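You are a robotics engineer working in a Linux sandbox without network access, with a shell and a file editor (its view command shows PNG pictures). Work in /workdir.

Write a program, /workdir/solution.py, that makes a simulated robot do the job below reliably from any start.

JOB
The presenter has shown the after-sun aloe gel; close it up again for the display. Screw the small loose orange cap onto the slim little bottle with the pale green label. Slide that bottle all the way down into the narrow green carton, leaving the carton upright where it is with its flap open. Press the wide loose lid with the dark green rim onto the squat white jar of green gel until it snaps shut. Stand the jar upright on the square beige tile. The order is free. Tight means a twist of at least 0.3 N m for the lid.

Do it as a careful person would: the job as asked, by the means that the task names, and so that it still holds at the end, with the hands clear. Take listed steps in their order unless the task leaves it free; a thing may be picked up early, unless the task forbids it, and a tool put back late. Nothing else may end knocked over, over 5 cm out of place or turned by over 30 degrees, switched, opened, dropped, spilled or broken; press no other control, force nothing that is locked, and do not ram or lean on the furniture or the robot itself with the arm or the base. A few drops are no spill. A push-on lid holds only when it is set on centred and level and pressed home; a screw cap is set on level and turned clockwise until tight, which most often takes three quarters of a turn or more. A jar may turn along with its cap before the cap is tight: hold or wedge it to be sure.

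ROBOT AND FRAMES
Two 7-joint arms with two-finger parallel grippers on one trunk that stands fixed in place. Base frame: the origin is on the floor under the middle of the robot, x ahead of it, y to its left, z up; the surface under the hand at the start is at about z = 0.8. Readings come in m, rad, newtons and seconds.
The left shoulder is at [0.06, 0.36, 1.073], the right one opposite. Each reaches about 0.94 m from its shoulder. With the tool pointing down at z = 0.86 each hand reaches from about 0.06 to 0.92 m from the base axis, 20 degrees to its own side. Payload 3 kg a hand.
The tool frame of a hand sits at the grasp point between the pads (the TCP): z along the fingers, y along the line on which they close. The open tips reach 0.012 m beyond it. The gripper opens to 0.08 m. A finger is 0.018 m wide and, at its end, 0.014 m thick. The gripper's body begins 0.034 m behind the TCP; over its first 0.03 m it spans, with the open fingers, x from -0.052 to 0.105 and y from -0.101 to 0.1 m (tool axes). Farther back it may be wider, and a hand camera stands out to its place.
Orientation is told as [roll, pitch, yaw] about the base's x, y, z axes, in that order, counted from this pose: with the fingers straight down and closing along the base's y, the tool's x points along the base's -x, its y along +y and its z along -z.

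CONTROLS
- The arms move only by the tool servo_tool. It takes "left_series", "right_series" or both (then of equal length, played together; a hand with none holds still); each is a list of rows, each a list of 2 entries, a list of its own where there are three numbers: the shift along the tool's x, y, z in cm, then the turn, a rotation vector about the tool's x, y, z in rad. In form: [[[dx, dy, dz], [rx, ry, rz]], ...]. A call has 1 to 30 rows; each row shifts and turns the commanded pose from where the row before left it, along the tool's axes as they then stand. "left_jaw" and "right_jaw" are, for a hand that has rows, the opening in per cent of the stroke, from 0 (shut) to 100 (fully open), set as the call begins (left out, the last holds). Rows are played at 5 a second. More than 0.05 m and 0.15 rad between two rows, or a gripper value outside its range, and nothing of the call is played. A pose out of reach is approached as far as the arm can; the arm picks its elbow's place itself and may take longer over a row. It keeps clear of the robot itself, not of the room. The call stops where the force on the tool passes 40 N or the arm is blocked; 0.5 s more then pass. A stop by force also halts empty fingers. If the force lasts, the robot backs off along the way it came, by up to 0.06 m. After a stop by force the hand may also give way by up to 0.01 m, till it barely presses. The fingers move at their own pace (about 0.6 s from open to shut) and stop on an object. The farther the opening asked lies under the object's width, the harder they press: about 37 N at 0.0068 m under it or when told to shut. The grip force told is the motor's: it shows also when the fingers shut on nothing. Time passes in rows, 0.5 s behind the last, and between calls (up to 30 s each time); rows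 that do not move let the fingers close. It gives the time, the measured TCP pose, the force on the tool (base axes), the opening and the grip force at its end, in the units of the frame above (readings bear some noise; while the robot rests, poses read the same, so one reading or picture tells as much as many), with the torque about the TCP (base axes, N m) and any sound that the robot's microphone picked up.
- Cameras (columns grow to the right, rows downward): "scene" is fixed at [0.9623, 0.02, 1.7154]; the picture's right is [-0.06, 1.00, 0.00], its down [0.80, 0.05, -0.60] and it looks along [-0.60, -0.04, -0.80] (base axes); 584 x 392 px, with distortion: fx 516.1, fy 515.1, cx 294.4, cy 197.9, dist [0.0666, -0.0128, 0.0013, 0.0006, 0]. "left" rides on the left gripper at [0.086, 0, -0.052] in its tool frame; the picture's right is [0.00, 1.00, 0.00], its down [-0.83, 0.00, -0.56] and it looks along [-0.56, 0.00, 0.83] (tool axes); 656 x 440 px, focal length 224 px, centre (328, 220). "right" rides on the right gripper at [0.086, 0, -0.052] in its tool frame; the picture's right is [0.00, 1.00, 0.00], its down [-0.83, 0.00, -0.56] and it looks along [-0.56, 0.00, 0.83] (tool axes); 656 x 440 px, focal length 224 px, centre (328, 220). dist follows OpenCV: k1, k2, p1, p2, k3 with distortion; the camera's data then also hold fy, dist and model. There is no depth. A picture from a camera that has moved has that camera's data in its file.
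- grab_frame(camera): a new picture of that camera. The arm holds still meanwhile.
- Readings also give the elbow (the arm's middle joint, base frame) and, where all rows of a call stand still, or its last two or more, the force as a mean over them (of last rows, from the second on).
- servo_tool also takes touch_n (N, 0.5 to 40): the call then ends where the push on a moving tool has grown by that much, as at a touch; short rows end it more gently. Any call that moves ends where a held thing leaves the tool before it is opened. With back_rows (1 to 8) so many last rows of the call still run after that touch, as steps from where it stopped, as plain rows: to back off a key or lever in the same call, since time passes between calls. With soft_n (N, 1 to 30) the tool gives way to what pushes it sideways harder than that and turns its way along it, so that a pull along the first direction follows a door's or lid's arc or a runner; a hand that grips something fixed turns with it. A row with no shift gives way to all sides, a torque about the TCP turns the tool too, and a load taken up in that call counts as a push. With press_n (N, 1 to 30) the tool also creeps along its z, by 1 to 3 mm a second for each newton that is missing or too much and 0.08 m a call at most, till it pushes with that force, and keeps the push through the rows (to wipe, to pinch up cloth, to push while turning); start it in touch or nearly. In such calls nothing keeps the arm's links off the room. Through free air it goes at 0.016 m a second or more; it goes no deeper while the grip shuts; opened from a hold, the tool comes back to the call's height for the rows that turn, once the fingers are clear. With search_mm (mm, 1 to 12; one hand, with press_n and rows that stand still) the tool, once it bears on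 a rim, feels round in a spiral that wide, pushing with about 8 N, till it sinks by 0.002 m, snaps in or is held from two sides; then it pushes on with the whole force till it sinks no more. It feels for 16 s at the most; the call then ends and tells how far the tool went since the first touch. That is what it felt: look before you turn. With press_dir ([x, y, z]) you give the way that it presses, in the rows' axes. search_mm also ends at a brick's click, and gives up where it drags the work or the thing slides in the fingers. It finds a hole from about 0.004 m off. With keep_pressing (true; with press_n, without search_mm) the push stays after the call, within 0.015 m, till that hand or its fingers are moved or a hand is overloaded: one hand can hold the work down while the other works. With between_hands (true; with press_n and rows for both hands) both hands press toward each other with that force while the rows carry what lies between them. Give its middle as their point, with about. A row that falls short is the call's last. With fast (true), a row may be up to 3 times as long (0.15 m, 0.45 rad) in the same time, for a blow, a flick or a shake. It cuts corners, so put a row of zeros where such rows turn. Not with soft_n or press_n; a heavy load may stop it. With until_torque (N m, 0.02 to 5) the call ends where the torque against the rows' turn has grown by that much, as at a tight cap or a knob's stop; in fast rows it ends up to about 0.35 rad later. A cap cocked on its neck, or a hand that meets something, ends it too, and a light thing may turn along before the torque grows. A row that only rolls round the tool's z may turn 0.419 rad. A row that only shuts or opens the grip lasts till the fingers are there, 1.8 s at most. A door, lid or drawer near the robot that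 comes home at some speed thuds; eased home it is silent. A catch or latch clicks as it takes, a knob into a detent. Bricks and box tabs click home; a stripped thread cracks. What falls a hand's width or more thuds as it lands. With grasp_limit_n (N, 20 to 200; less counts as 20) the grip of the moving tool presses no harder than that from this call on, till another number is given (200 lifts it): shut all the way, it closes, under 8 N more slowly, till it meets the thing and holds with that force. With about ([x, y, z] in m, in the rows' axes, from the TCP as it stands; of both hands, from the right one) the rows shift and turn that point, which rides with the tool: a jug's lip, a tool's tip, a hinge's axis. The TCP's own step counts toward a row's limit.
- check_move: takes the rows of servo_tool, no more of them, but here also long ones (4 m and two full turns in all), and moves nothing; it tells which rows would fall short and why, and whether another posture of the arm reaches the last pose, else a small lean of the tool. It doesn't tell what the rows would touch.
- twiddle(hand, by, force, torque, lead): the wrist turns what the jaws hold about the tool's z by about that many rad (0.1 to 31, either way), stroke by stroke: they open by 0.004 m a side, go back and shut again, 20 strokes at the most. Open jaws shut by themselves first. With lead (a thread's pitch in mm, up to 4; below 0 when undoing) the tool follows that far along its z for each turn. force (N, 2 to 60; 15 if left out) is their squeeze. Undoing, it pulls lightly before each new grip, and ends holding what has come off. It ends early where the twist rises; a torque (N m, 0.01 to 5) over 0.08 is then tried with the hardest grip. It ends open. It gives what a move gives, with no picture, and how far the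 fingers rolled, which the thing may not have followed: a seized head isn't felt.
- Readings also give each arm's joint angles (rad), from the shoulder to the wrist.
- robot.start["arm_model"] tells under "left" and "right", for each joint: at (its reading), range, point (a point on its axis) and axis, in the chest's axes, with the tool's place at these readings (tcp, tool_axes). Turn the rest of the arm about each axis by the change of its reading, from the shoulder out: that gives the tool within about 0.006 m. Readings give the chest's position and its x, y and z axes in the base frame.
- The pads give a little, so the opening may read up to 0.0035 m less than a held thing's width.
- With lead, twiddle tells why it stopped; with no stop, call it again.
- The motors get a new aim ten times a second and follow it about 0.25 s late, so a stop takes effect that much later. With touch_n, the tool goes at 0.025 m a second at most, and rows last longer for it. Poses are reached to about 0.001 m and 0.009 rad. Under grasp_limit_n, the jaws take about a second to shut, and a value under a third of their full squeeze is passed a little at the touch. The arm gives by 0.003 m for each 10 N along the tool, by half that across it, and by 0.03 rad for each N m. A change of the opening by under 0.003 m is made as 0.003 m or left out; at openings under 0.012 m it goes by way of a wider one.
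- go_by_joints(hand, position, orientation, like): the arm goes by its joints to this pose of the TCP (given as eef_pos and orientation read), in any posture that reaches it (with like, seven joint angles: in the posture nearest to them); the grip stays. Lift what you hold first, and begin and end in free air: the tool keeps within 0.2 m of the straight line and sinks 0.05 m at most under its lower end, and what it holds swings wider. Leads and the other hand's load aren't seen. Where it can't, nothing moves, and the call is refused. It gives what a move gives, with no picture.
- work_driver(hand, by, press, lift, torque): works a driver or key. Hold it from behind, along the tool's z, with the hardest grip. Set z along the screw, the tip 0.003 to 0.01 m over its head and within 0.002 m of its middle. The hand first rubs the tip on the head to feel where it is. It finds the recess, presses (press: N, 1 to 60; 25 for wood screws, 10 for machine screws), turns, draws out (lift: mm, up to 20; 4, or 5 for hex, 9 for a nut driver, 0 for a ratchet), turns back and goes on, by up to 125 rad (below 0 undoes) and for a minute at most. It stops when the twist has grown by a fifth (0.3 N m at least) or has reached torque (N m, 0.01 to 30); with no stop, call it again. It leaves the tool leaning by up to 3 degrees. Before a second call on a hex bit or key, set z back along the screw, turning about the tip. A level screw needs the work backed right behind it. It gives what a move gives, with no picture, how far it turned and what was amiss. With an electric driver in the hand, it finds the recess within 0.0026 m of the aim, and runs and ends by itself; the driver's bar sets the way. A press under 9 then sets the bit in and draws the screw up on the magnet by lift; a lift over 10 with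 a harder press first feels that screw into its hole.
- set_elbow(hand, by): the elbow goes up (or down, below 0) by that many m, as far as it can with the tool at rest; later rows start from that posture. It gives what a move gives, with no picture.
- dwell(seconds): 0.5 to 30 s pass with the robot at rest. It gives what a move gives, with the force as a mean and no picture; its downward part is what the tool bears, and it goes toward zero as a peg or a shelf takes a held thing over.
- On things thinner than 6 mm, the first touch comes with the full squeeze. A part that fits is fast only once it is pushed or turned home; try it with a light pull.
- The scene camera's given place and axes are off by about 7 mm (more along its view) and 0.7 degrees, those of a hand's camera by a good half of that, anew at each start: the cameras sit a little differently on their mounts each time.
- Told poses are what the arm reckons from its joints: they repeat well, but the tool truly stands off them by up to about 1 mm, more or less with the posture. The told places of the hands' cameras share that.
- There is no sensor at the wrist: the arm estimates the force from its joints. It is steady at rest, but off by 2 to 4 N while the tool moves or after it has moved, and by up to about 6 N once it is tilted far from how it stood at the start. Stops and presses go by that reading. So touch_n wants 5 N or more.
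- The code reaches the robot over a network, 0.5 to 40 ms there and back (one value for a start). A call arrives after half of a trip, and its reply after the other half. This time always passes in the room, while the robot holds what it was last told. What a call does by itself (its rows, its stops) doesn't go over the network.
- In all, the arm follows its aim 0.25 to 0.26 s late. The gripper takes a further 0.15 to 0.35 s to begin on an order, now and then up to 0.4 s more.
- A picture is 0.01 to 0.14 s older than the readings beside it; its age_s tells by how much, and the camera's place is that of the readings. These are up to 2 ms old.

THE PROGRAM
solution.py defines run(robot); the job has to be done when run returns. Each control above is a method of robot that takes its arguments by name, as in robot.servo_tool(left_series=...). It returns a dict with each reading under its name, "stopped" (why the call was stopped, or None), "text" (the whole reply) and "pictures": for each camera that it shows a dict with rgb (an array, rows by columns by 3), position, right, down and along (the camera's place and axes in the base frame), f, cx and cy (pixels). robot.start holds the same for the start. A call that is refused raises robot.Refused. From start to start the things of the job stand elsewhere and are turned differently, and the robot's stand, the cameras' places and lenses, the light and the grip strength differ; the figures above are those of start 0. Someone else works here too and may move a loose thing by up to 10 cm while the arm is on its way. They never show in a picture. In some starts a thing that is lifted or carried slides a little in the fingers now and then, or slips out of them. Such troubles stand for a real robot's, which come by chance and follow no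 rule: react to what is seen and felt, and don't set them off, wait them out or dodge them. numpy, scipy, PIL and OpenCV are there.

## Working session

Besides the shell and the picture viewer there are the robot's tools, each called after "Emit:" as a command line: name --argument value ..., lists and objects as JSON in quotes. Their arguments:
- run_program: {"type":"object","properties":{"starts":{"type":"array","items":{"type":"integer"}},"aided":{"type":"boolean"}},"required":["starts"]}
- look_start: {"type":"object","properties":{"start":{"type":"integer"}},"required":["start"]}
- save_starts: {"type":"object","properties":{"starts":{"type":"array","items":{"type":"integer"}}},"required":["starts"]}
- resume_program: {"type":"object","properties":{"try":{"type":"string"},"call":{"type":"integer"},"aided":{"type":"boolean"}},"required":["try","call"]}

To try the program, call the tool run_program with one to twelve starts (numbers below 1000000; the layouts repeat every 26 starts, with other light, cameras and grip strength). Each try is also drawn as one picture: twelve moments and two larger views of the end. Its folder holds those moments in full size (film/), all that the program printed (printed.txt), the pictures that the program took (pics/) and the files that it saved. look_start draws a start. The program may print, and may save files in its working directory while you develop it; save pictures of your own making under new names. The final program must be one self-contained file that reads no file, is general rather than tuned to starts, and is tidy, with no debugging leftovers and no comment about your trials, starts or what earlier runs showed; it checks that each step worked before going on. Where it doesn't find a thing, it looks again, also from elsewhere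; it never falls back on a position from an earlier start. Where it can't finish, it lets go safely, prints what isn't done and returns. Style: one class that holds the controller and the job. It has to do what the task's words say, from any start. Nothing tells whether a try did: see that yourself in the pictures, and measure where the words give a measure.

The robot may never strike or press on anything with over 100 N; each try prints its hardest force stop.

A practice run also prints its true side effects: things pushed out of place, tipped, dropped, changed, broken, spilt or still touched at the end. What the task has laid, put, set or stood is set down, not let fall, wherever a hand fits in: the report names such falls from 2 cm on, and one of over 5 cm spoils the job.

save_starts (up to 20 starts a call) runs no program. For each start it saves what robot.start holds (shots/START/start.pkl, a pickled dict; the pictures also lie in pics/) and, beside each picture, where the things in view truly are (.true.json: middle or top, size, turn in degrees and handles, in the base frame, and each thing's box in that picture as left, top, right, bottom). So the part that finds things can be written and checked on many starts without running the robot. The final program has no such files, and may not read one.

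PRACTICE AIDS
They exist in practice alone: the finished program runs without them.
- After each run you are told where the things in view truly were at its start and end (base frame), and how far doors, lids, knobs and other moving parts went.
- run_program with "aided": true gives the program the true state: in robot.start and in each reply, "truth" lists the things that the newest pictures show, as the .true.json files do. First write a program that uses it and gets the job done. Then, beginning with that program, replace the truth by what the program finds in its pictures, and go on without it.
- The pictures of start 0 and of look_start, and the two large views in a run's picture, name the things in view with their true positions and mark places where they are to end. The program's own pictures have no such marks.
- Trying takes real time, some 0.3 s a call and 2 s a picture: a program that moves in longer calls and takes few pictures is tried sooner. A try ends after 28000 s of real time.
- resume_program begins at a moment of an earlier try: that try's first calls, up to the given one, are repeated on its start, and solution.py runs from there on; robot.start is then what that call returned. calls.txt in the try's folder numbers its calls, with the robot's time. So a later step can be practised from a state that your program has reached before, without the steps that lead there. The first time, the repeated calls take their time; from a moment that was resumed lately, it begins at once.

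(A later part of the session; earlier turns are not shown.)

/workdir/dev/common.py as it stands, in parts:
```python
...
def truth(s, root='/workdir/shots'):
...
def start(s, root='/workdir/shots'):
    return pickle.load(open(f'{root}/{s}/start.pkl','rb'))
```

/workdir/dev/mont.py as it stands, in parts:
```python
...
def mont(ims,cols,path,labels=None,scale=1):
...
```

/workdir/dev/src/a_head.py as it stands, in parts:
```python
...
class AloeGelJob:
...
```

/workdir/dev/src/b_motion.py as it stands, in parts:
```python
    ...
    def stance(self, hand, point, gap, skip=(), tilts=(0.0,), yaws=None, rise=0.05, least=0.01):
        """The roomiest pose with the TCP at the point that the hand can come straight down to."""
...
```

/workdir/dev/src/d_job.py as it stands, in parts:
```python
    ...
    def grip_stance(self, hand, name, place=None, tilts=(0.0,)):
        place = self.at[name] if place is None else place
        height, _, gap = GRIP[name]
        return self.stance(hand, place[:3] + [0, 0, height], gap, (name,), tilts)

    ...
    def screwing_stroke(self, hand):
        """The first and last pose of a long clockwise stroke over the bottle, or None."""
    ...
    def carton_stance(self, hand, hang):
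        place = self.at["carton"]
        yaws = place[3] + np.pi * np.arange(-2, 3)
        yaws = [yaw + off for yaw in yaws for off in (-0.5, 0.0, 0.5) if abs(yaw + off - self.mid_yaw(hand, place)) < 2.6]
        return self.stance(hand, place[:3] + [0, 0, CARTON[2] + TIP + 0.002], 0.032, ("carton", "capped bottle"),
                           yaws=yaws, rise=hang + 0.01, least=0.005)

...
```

```bash
cd /workdir/dev; cat common.py mont.py rect.py; cat ../shots/2/pics/000_scene.true.json | head -c 3000; ls ../shots/2 ../shots/2/pics; python3 - <<'E'
import pickle
s=pickle.load(open('/workdir/shots/2/start.pkl','rb'))
print(s.keys())
print(s['arm_model']['left'])
E
```

```text
import json, pickle, numpy as np
def truth(s, root='/workdir/shots'):
    out={}
    for cam in ('scene','left','right'):
        for t in json.load(open(f'{root}/{s}/pics/000_{cam}.true.json'))['things']:
            n=t['name']
            if n=='lid': n='cap' if t['size'][0]<0.04 else 'lid'
            if n=='gel carton' and 'top' in t: n='carton floor'
            out.setdefault(n,t)
    return out
def start(s, root='/workdir/shots'):
    return pickle.load(open(f'{root}/{s}/start.pkl','rb'))
import cv2, numpy as np
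def mont(ims,cols,path,labels=None,scale=1):
    h=max(i.shape[0] for i in ims); w=max(i.shape[1] for i in ims); out=[]
    for k,i in enumerate(ims):
        if i.ndim==2: i=np.dstack([i]*3)
        o=np.zeros((h,w,3),np.uint8); o[:i.shape[0],:i.shape[1]]=np.clip(i[:,:,::-1],0,255)
        if scale!=1: o=cv2.resize(o,None,fx=scale,fy=scale,interpolation=cv2.INTER_AREA if scale<1 else cv2.INTER_CUBIC)
        cv2.putText(o,str(labels[k] if labels else k),(4,16),0,0.5,(0,0,255),1); out.append(o)
    while len(out)%cols: out.append(out[0]*0)
    cv2.imwrite(path,np.vstack([np.hstack(out[i:i+cols]) for i in range(0,len(out),cols)]))
import numpy as np, cv2
def proj(p,X):
    d=X-p['position']; z=d@p['along']
    x=d@p['right']/z; y=d@p['down']/z
    if 'dist' in p and p['dist'] is not None:
        k1,k2,p1,p2,k3=p['dist']; r2=x*x+y*y; g=1+k1*r2+k2*r2*r2
        x,y=x*g+2*p1*x*y+p2*(r2+2*x*x), y*g+p1*(r2+2*y*y)+2*p2*x*y
    return np.stack([p['f']*x+p['cx'],p.get('fy',p['f'])*y+p['cy']],-1)
def rect(p,o,u,v,ur,vr,res,grid=0.01):
    us=np.arange(ur[0],ur[1],res); vs=np.arange(vr[1],vr[0],-res)
    X=np.array(o)+us[None,:,None]*np.array(u)+vs[:,None,None]*np.array(v)
    m=proj(p,X).astype(np.float32)
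    im=cv2.remap(p['rgb'],m[...,0]-.5,m[...,1]-.5,cv2.INTER_CUBIC)
    if grid:
        for g in np.arange(np.ceil(ur[0]/grid),ur[1]/grid):
            x=int(round((g*grid-ur[0])/res))
            if x<im.shape[1]:
                im[::(2 if g%5==0 else 6),x]=(255,0,0) if g else (0,255,255)
        for g in np.arange(np.ceil(vr[0]/grid),vr[1]/grid):
            y=int(round((vr[1]-g*grid)/res))
            if y<im.shape[0]: im[y,::(2 if g%5==0 else 6)]=(255,0,0) if g else (0,255,255)
    return im
{"time_s": 0.0, "things": [{"name": "aloe gel bottle", "centre": [0.348, -0.008, 0.861], "size": [0.03, 0.03, 0.122], "yaw": -176.0, "tilt": 0, "foot_top_z": [0.8, 0.922], "box": [298, 197, 311, 243]}, {"name": "gel carton", "top": [0.395, 0.246, 0.802], "size": [0.038, 0.032], "yaw": -26.0}, {"name": "aloe gel jar", "centre": [0.526, 0.191, 0.825], "size": [0.064, 0.064, 0.049], "yaw": 179.0, "tilt": 0, "foot_top_z": [0.8, 0.849], "box": [358, 172, 382, 200]}, {"name": "swatch tile", "centre": [0.4, -0.232, 0.806], "size": [0.12, 0.12, 0.012], "yaw": 174.0, "tilt": 0, "foot_top_z": [0.8, 0.812], "box": [297, 283, 359, 336]}, {"name": "gel carton tuck flap", "centre": [0.42, 0.298, 0.95], "moves": "turns", "axis": [-0.9, 0.44, 0.0], "pivot": [0.42, 0.297, 0.944], "now": 19.5, "shut_open": [0.0, 80.0], "box": [324, 122, 337, 130]}, {"name": "gel carton lid", "centre": [0.413, 0.282, 0.94], "handles": [[0.421, 0.299, 0.944]], "moves": "turns", "axis": [-0.9, 0.44, 0.0], "pivot": [0.404, 0.264, 0.937], "now": 170.0, "shut_open": [0.0, 170.0], "box": [318, 126, 339, 139]}, {"name": "gel carton", "centre": [0.395, 0.246, 0.868], "size": [0.046, 0.04, 0.136], "yaw": -26.0, "tilt": 0, "foot_top_z": [0.8, 0.936], "box": [311, 135, 333, 187]}, {"name": "lid", "centre": [0.43, 0.33, 0.808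], "size": [0.024, 0.024, 0.016], "yaw": -90.0, "tilt": 0, "foot_top_z": [0.8, 0.816], "box": [332, 160, 336, 169]}, {"name": "blue shuttlecock", "centre": [0.705, -0.168, 0.821], "size": [0.053, 0.053, 0.094], "yaw": 25.0, "tilt": 83, "foot_top_z": [0.783, 0.858], "box": [450, 270, 499, 304]}, {"name": "lid", "centre": [0.6, 0.01, 0.805], "size": [0.072, 0.072, 0.01], "yaw": -90.0, "tilt": 0, "foot_top_z": [0.8, 0.809], "box": [392, 225, 422, 246]}, {"name": "pink shuttlecock", "centre": [0.718, -0.066, 0.821], "size": [0.053, 0.053, 0.094], "yaw": -41.0, "tilt": 83, "foot_top_z": [0.783, 0.858], "box": [452, 237, 477, 272]}, {"name": "diving mask", "centre": [0.767, -0.336, 0.85], "size": [0.168, 0.138, 0.101], "yaw": -90.0, "tilt": 0, "foot_top_z": [0.8, 0.901], "box": [498, 296, 573, 390]}, {"name": "face mask sachet", "centre": [0.77, 0.252, 0.802], "corners": [[0.848, 0.197, 0.801], [0.813, 0.337, 0.801], [0.692, 0.307, 0.801], [0.727, 0.166, 0.801]], "top_z": 0.806, "box": [428, 166, 469, 192]}, {"name": "face mask sachet", "centre": [0.798, 0.06, 0.807], "corners": [[0.893, 0.052, 0.801], [0.82, 0.153, 0.804], [0.703, 0.068, 0.801], [0.776, -0.033, 0.801]], "top_z": 0.812, "box": [445, 204, 524, 249]}, {"name": "blue badminton racket", "centre": [0.811, 0.384, 0.814], "size": [0.451, 0.213, 0.026], "yaw": 110.0, "tilt": 3, "foot_top_z": [0.795, 0.834], "box": [403, 123, 512, 199]}, {"name": "face mask box lid", "centre": [0.954, -0.005, 1.005], "handles": [[0.934, -0.005, 1.005]], "moves": "turns", "axis": [-0.02, 1.0, 0.0], "pivot": [0.974, -0.004, 1.005], "now": -0.0, "shut_open": [0.0, 170.0], "box": [559, 149, 596, 193]}]}../shots/2:
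pics
start.pkl

../shots/2/pics:
000_left.json
000_left.png
000_left.true.json
000_right.json
000_right.png
000_right.true.json
000_scene.json
000_scene.png
000_scene.true.json
dict_keys(['stopped', 'text', 'time', 'left_eef_pos', 'left_orientation', 'left_ft_force', 'left_torque', 'left_opening', 'left_gripper_force', 'left_joint angles', 'left_elbow', 'right_eef_pos', 'right_orientation', 'right_ft_force', 'right_torque', 'right_opening', 'right_gripper_force', 'right_joint angles', 'right_elbow', 'chest position', 'chest axes', 'pictures', 'arm_model'])
{'at': [0.02251, -0.3468, 0.00279, 2.44625, 0.00279, 1.04249, 0.02548], 'range': [[-2.86234, 2.86234], [-1.72788, 1.72788], [-2.86234, 2.86234], [0.10472, 3.03687], [-2.86234, 2.86234], [-0.57596, 3.12414], [-3.64774, 2.07694]], 'point': [[0.06, 0.36, 0.0], [0.06, 0.36, 0.0], [-0.0474, 0.3624, 0.2972], [0.0302, 0.3604, 0.3252], [0.4032, 0.3512, 0.2028], [0.4032, 0.3512, 0.2028], [0.4912, 0.3489, 0.0957]], 'axis': [[0.0, 0.0, -1.0], [0.0226, 0.9997, 0.0], [0.3398, -0.0077, -0.9405], [0.0252, 0.9997, 0.0009], [-0.8632, 0.0213, 0.5044], [0.0238, 0.9997, -0.0014], [0.0004, 0.0014, 1.0]], 'slides': [False, False, False, False, False, False, False], 'tcp': [0.4911, 0.3488, -0.0043], 'tool_axes': [[-1.0, -0.0017, 0.0004], [-0.0017, 1.0, -0.0014], [-0.0004, -0.0014, -1.0]]}
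```

```bash
cd /workdir/dev; cat > plan.py <<'E'
import sys, types, numpy as np, time
from common import *
def load(parts=("a_head","b_motion","d_job")):
    m=types.ModuleType("m"); exec("".join(open(f"/workdir/dev/src/{p}.py").read() for p in parts),m.__dict__); return m
NAMES={"cap":"cap","bottle":"aloe gel bottle","jar":"aloe gel jar","lid":"lid","carton":"gel carton","tile":"swatch tile"}
def job(m,s):
    r=types.SimpleNamespace(start=start(s)); j=m.AloeGelJob(r); T=truth(s)
    for n,k in NAMES.items():
        if k not in T:
            for s2 in (s+26,s-26):
                try: T[k]=truth(s2)[k]; break
                except Exception: pass
        if k in T:
            t=T[k]; j.at[n]=np.array([t["centre"][0],t["centre"][1],0.8,np.radians(t["yaw"])+(np.pi/2 if n=="carton" else 0)])
    j.clutter=np.array([[9.,9,9]])
    return j
if __name__=="__main__":
    m=load()
    for s in range(26):
        j=job(m,s)
        if len(j.at)<6: print(s,"missing",set(NAMES)-set(j.at)); continue
        out=[]
        for n in ("cap","bottle","jar","lid"):
            out.append(n+":"+"".join(h[0].upper() if j.grip_stance(h,n) is not None else h[0] if j.grip_stance(h,n,tilts=(-.42,-.3,-.15,.15,.3)) is not None else "-" for h in m.HANDS))
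        out.append("stroke:"+"".join(h[0].upper() if j.screwing_stroke(h) is not None else "-" for h in m.HANDS))
        out.append("carton:"+"".join(h[0].upper() if j.carton_stance(h,.125) is not None else "-" for h in m.HANDS))
        out.append("tile:"+"".join(h[0].upper() if j.stance(h,j.at["tile"][:3]+[0,0,.069],.08,("tile","jar")) is not None else "-" for h in m.HANDS))
        d=lambda a,b: np.linalg.norm(j.at[a][:2]-j.at[b][:2])*1000
        print(s," ".join(out),f"cap-b {d('cap','bottle'):.0f} cap-c {d('cap','carton'):.0f} cap-j {d('cap','jar'):.0f} b-c {d('bottle','carton'):.0f} j-c {d('jar','carton'):.0f} j-b {d('jar','bottle'):.0f} t-c {d('tile','carton'):.0f} l-c {d('lid','carton'):.0f}", "cap",j.at['cap'][:2],"carton",j.at['carton'][[0,1,3]].round(2))
E
python3 plan.py
```

```text
0 cap:-- bottle:LR jar:LR lid:LR stroke:LR carton:LR tile:-R cap-b 53 cap-c 473 cap-j 251 b-c 521 j-c 240 j-b 293 t-c 152 l-c 168 cap [0.43 0.28] carton [ 0.52 -0.18 -0.37]
1 cap:l- bottle:LR jar:LR lid:LR stroke:-- carton:LR tile:LR cap-b 79 cap-c 225 cap-j 116 b-c 177 j-c 150 j-b 130 t-c 324 l-c 159 cap [0.48 0.33] carton [0.53 0.11 1.54]
2 cap:-- bottle:LR jar:LR lid:LR stroke:LR carton:LR tile:LR cap-b 348 cap-c 91 cap-j 169 b-c 258 j-c 142 j-b 267 t-c 478 l-c 313 cap [0.43 0.33] carton [0.4  0.25 1.12]
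3 cap:LR bottle:LR jar:LR lid:LR stroke:LR carton:L- tile:LR cap-b 179 cap-c 529 cap-j 146 b-c 390 j-c 386 j-b 70 t-c 232 l-c 329 cap [0.43 0.28] carton [ 0.34 -0.24  3.91]
4 cap:LR bottle:LR jar:LR lid:-R stroke:LR carton:LR tile:-R cap-b 118 cap-c 354 cap-j 185 b-c 364 j-c 178 j-b 232 t-c 194 l-c 219 cap [0.63 0.18] carton [ 0.58 -0.17  4.22]
5 cap:LR bottle:LR jar:L- lid:LR stroke:LR carton:LR tile:LR cap-b 234 cap-c 351 cap-j 160 b-c 174 j-c 472 j-b 316 t-c 183 l-c 271 cap [0.48 0.28] carton [ 0.38 -0.06 -1.54]
6 cap:LR bottle:Lr jar:LR lid:LR stroke:L- carton:LR tile:-R cap-b 135 cap-c 200 cap-j 309 b-c 259 j-c 115 j-b 373 t-c 429 l-c 183 cap [0.43 0.28] carton [0.46 0.08 0.89]
7 cap:LR bottle:LR jar:LR lid:LR stroke:-- carton:LR tile:LR cap-b 100 cap-c 221 cap-j 303 b-c 125 j-c 146 j-b 207 t-c 329 l-c 249 cap [0.43 0.28] carton [0.38 0.07 1.19]
8 cap:LR bottle:LR jar:LR lid:LR stroke:-- carton:LR tile:LR cap-b 366 cap-c 225 cap-j 136 b-c 152 j-c 89 j-b 237 t-c 321 l-c 257 cap [0.48 0.28] carton [0.42 0.06 4.61]
9 cap:LR bottle:LR jar:-r lid:LR stroke:-- carton:LR tile:-R cap-b 243 cap-c 87 cap-j 205 b-c 165 j-c 118 j-b 82 t-c 520 l-c 280 cap [0.43 0.28] carton [ 0.49  0.22 -0.52]
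10 cap:LR bottle:LR jar:LR lid:LR stroke:LR carton:LR tile:-- cap-b 182 cap-c 370 cap-j 199 b-c 314 j-c 181 j-b 221 t-c 118 l-c 185 cap [0.43 0.33] carton [ 0.42 -0.04 -1.12]
11 cap:lR bottle:l- jar:LR lid:lR stroke:-- carton:LR tile:LR cap-b 193 cap-c 239 cap-j 153 b-c 72 j-c 251 j-b 180 t-c 130 l-c 160 cap [0.38 0.28] carton [0.41 0.04 0.28]
12 cap:LR bottle:LR jar:LR lid:LR stroke:LR carton:LR tile:L- cap-b 208 cap-c 515 cap-j 114 b-c 310 j-c 538 j-b 258 t-c 141 l-c 213 cap [0.38 0.23] carton [ 0.45 -0.28  4.4 ]
13 cap:lR bottle:LR jar:LR lid:LR stroke:LR carton:LR tile:-R cap-b 204 cap-c 502 cap-j 126 b-c 301 j-c 505 j-b 214 t-c 181 l-c 156 cap [0.38 0.28] carton [ 0.54 -0.2   4.52]
14 missing {'cap'}
15 cap:LR bottle:LR jar:LR lid:LR stroke:LR carton:LR tile:-R cap-b 129 cap-c 265 cap-j 187 b-c 283 j-c 165 j-b 135 t-c 346 l-c 201 cap [0.43 0.23] carton [ 0.41 -0.03  2.71]
16 cap:LR bottle:LR jar:LR lid:LR stroke:LR carton:LR tile:LR cap-b 168 cap-c 289 cap-j 92 b-c 261 j-c 198 j-b 165 t-c 161 l-c 207 cap [0.43 0.33] carton [0.4  0.04 3.26]
17 cap:LR bottle:Lr jar:LR lid:LR stroke:L- carton:LR tile:LR cap-b 93 cap-c 127 cap-j 254 b-c 203 j-c 159 j-b 291 t-c 480 l-c 322 cap [0.48 0.28] carton [0.41 0.17 4.14]
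18 cap:-- bottle:LR jar:LR lid:LR stroke:LR carton:LR tile:LR cap-b 75 cap-c 310 cap-j 66 b-c 326 j-c 251 j-b 120 t-c 167 l-c 179 cap [0.48 0.23] carton [ 0.47 -0.08  2.27]
19 cap:lr bottle:LR jar:LR lid:LR stroke:LR carton:LR tile:LR cap-b 53 cap-c 289 cap-j 269 b-c 301 j-c 117 j-b 301 t-c 251 l-c 236 cap [0.43 0.23] carton [ 0.37 -0.05  1.15]
20 cap:LR bottle:lr jar:LR lid:lR stroke:-- carton:LR tile:LR cap-b 107 cap-c 230 cap-j 109 b-c 327 j-c 160 j-b 178 t-c 228 l-c 133 cap [0.43 0.33] carton [ 0.53  0.12 -1.01]
21 cap:LR bottle:Lr jar:LR lid:LR stroke:L- carton:LR tile:LR cap-b 109 cap-c 356 cap-j 176 b-c 463 j-c 180 j-b 283 t-c 230 l-c 242 cap [0.43 0.23] carton [ 0.36 -0.12  2.55]
22 cap:LR bottle:LR jar:LR lid:LR stroke:-- carton:LR tile:-R cap-b 208 cap-c 212 cap-j 117 b-c 93 j-c 155 j-b 106 t-c 428 l-c 245 cap [0.48 0.28] carton [ 0.43  0.07 -1.33]
23 cap:LR bottle:L- jar:Lr lid:LR stroke:L- carton:LR tile:LR cap-b 164 cap-c 456 cap-j 70 b-c 492 j-c 436 j-b 104 t-c 181 l-c 132 cap [0.43 0.33] carton [ 0.55 -0.11  0.09]
24 cap:LR bottle:LR jar:LR lid:LR stroke:LR carton:LR tile:LR cap-b 217 cap-c 359 cap-j 166 b-c 217 j-c 193 j-b 125 t-c 169 l-c 211 cap [0.43 0.28] carton [ 0.39 -0.08 -1.05]
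25 cap:lR bottle:LR jar:LR lid:LR stroke:-- carton:LR tile:LR cap-b 133 cap-c 191 cap-j 291 b-c 81 j-c 110 j-b 191 t-c 369 l-c 206 cap [0.38 0.28] carton [0.39 0.09 3.65]
```

```bash
cd /workdir/dev; cat > views.py <<'E'
import sys, json, cv2, numpy as np
from mont import mont
def pic(run,call,cam):
    p=json.load(open(f"{run}/pics/{call:03d}_{cam}.json"))
    for k in ("position","right","down","along"): p[k]=np.array(p[k])
    p["rgb"]=cv2.imread(f"{run}/pics/{call:03d}_{cam}.png")[:,:,::-1].copy()
    return p
def shots(run,tag=""):
    out=[]
    for s in json.load(open(run+"/shots.json")):
        if s["tag"].startswith(tag):
            try: s["pic"]=pic(run,s["call"],s["cam"]); s["run"]=run; out.append(s)
            except FileNotFoundError: pass
    return out
E
python3 - <<'E'
from views import *
ims=[];lab=[]
for s in (0,1,2,3,4,6,7,8):
    S=shots(f"/workdir/runs/008_start{s}","survey")
    ims.append(S[1]["pic"]["rgb"]); lab.append(s)
mont(ims[:6],2,"v/a.png",lab)
print(open("/workdir/runs/008_start3/pics/%03d_left.json"%S[1]["call"]).read())
E
ls /workdir/runs/008_start3/ /workdir/runs/008_start3/pics; du -sh /workdir/runs; df -h /workdir | tail -1
```

```text
/workdir/runs/008_start3/:
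calls.txt
film
film.png
out.txt
pics
printed.txt
shots.json
solution.py

/workdir/runs/008_start3/pics:
000_left.json
000_left.png
000_right.json
000_right.png
000_scene.json
000_scene.png
003_left.json
003_left.png
006_left.json
006_left.png
010_right.json
010_right.png
012_right.json
012_right.png
017_left.json
017_left.png
025_left.json
025_left.png
027_left.json
027_left.png
028_left.json
028_left.png
043_left.json
043_left.png
050_right.json
050_right.png
051_left.json
051_left.png
053_right.json
053_right.png
055_left.json
055_left.png
074_left.json
074_left.png
075_left.json
075_left.png
077_left.json
077_left.png
082_left.json
082_left.png
087_right.json
087_right.png
094_right.json
094_right.png
095_right.json
095_right.png
105_right.json
105_right.png
110_right.json
110_right.png
170M	/workdir/runs
/dev/vda        252G  1.7G   80G   3% /Traceback (most recent call last):
  File "<stdin>", line 5, in <module>
IndexError: list index out of range
```

View /workdir/dev/v/a.png

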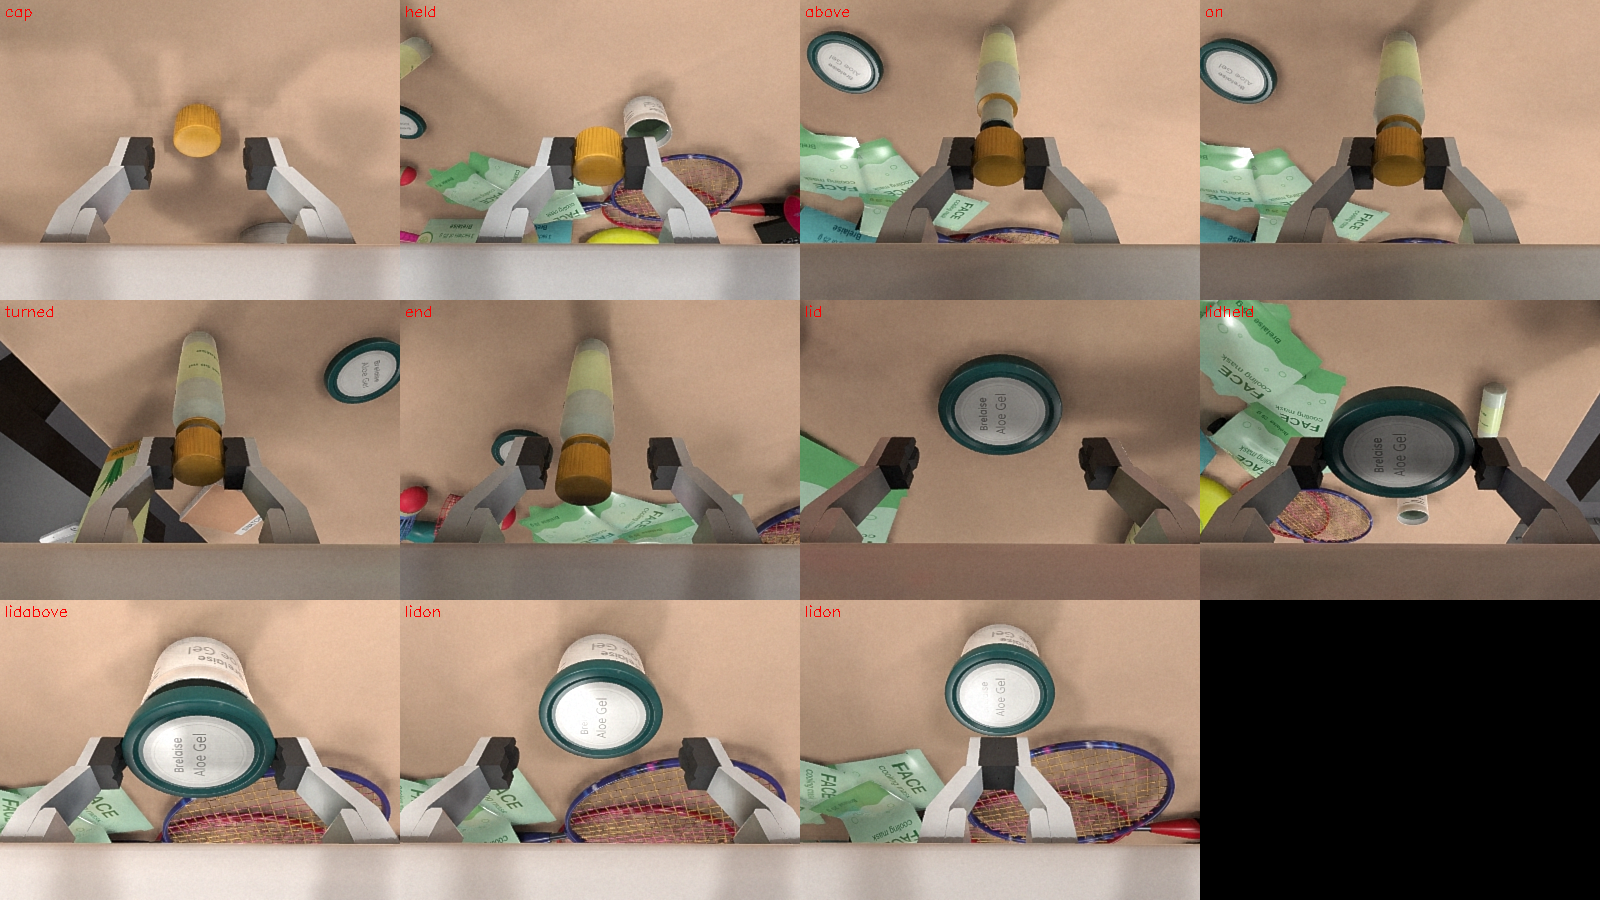

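```bash
cd /workdir/dev; cat > views.py <<'E'
import sys, json, cv2, glob, numpy as np
from mont import mont
def pic(path):
    p=json.load(open(path[:-4]+".json"))
    for k in ("position","right","down","along"): p[k]=np.array(p[k])
    p["rgb"]=cv2.imread(path)[:,:,::-1].copy()
    return p
def shots(run,tag=""):
    out=[]; files=sorted(f for f in glob.glob(run+"/pics/*.png") if not f.split("/")[-1].startswith("000"))
    S=json.load(open(run+"/shots.json"))
    assert len(S)==len(files),(run,len(S),len(files))
    for s,f in zip(S,files):
        if s["tag"].startswith(tag):
            s["pic"]=pic(f); s["run"]=run; s["file"]=f; out.append(s)
    return out
E
head -20 ../runs/008_start3/calls.txt | cut -c1-150; python3 - <<'E'
from views import *
ims=[];lab=[]
for s in (0,1,2,3,4,6,7,8):
    S=shots(f"/workdir/runs/008_start{s}","survey")
    ims.append(S[1]["pic"]["rgb"]); lab.append(s)
mont(ims[:6],2,"v/a.png",lab)
print({k:v for k,v in S[1]["pic"].items() if k!="rgb"})
E
```

```text
1 2.8 s servo_tool
2 4.0 s servo_tool
3 4.0 s grab_frame
4 6.5 s servo_tool
5 6.5 s grab_frame
6 10.2 s servo_tool
7 12.1 s servo_tool
8 12.1 s grab_frame
9 13.8 s servo_tool
10 13.8 s grab_frame
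11 17.5 s servo_tool
12 19.6 s servo_tool
13 22.3 s servo_tool
14 22.3 s grab_frame
15 23.2 s servo_tool
16 24.7 s servo_tool
17 26.3 s servo_tool
18 27.4 s servo_tool
19 30.0 s servo_tool
20 30.0 s grab_frame
{'position': array([0.4068, 0.0614, 1.2088]), 'right': array([-2.2e-03,  1.0e+00, -7.0e-04]), 'down': array([0.9694, 0.0023, 0.2455]), 'along': array([ 2.455e-01, -2.000e-04, -9.694e-01]), 'f': 224.5, 'cx': 328.0, 'cy': 220.0, 'age_s': 0.048}
```

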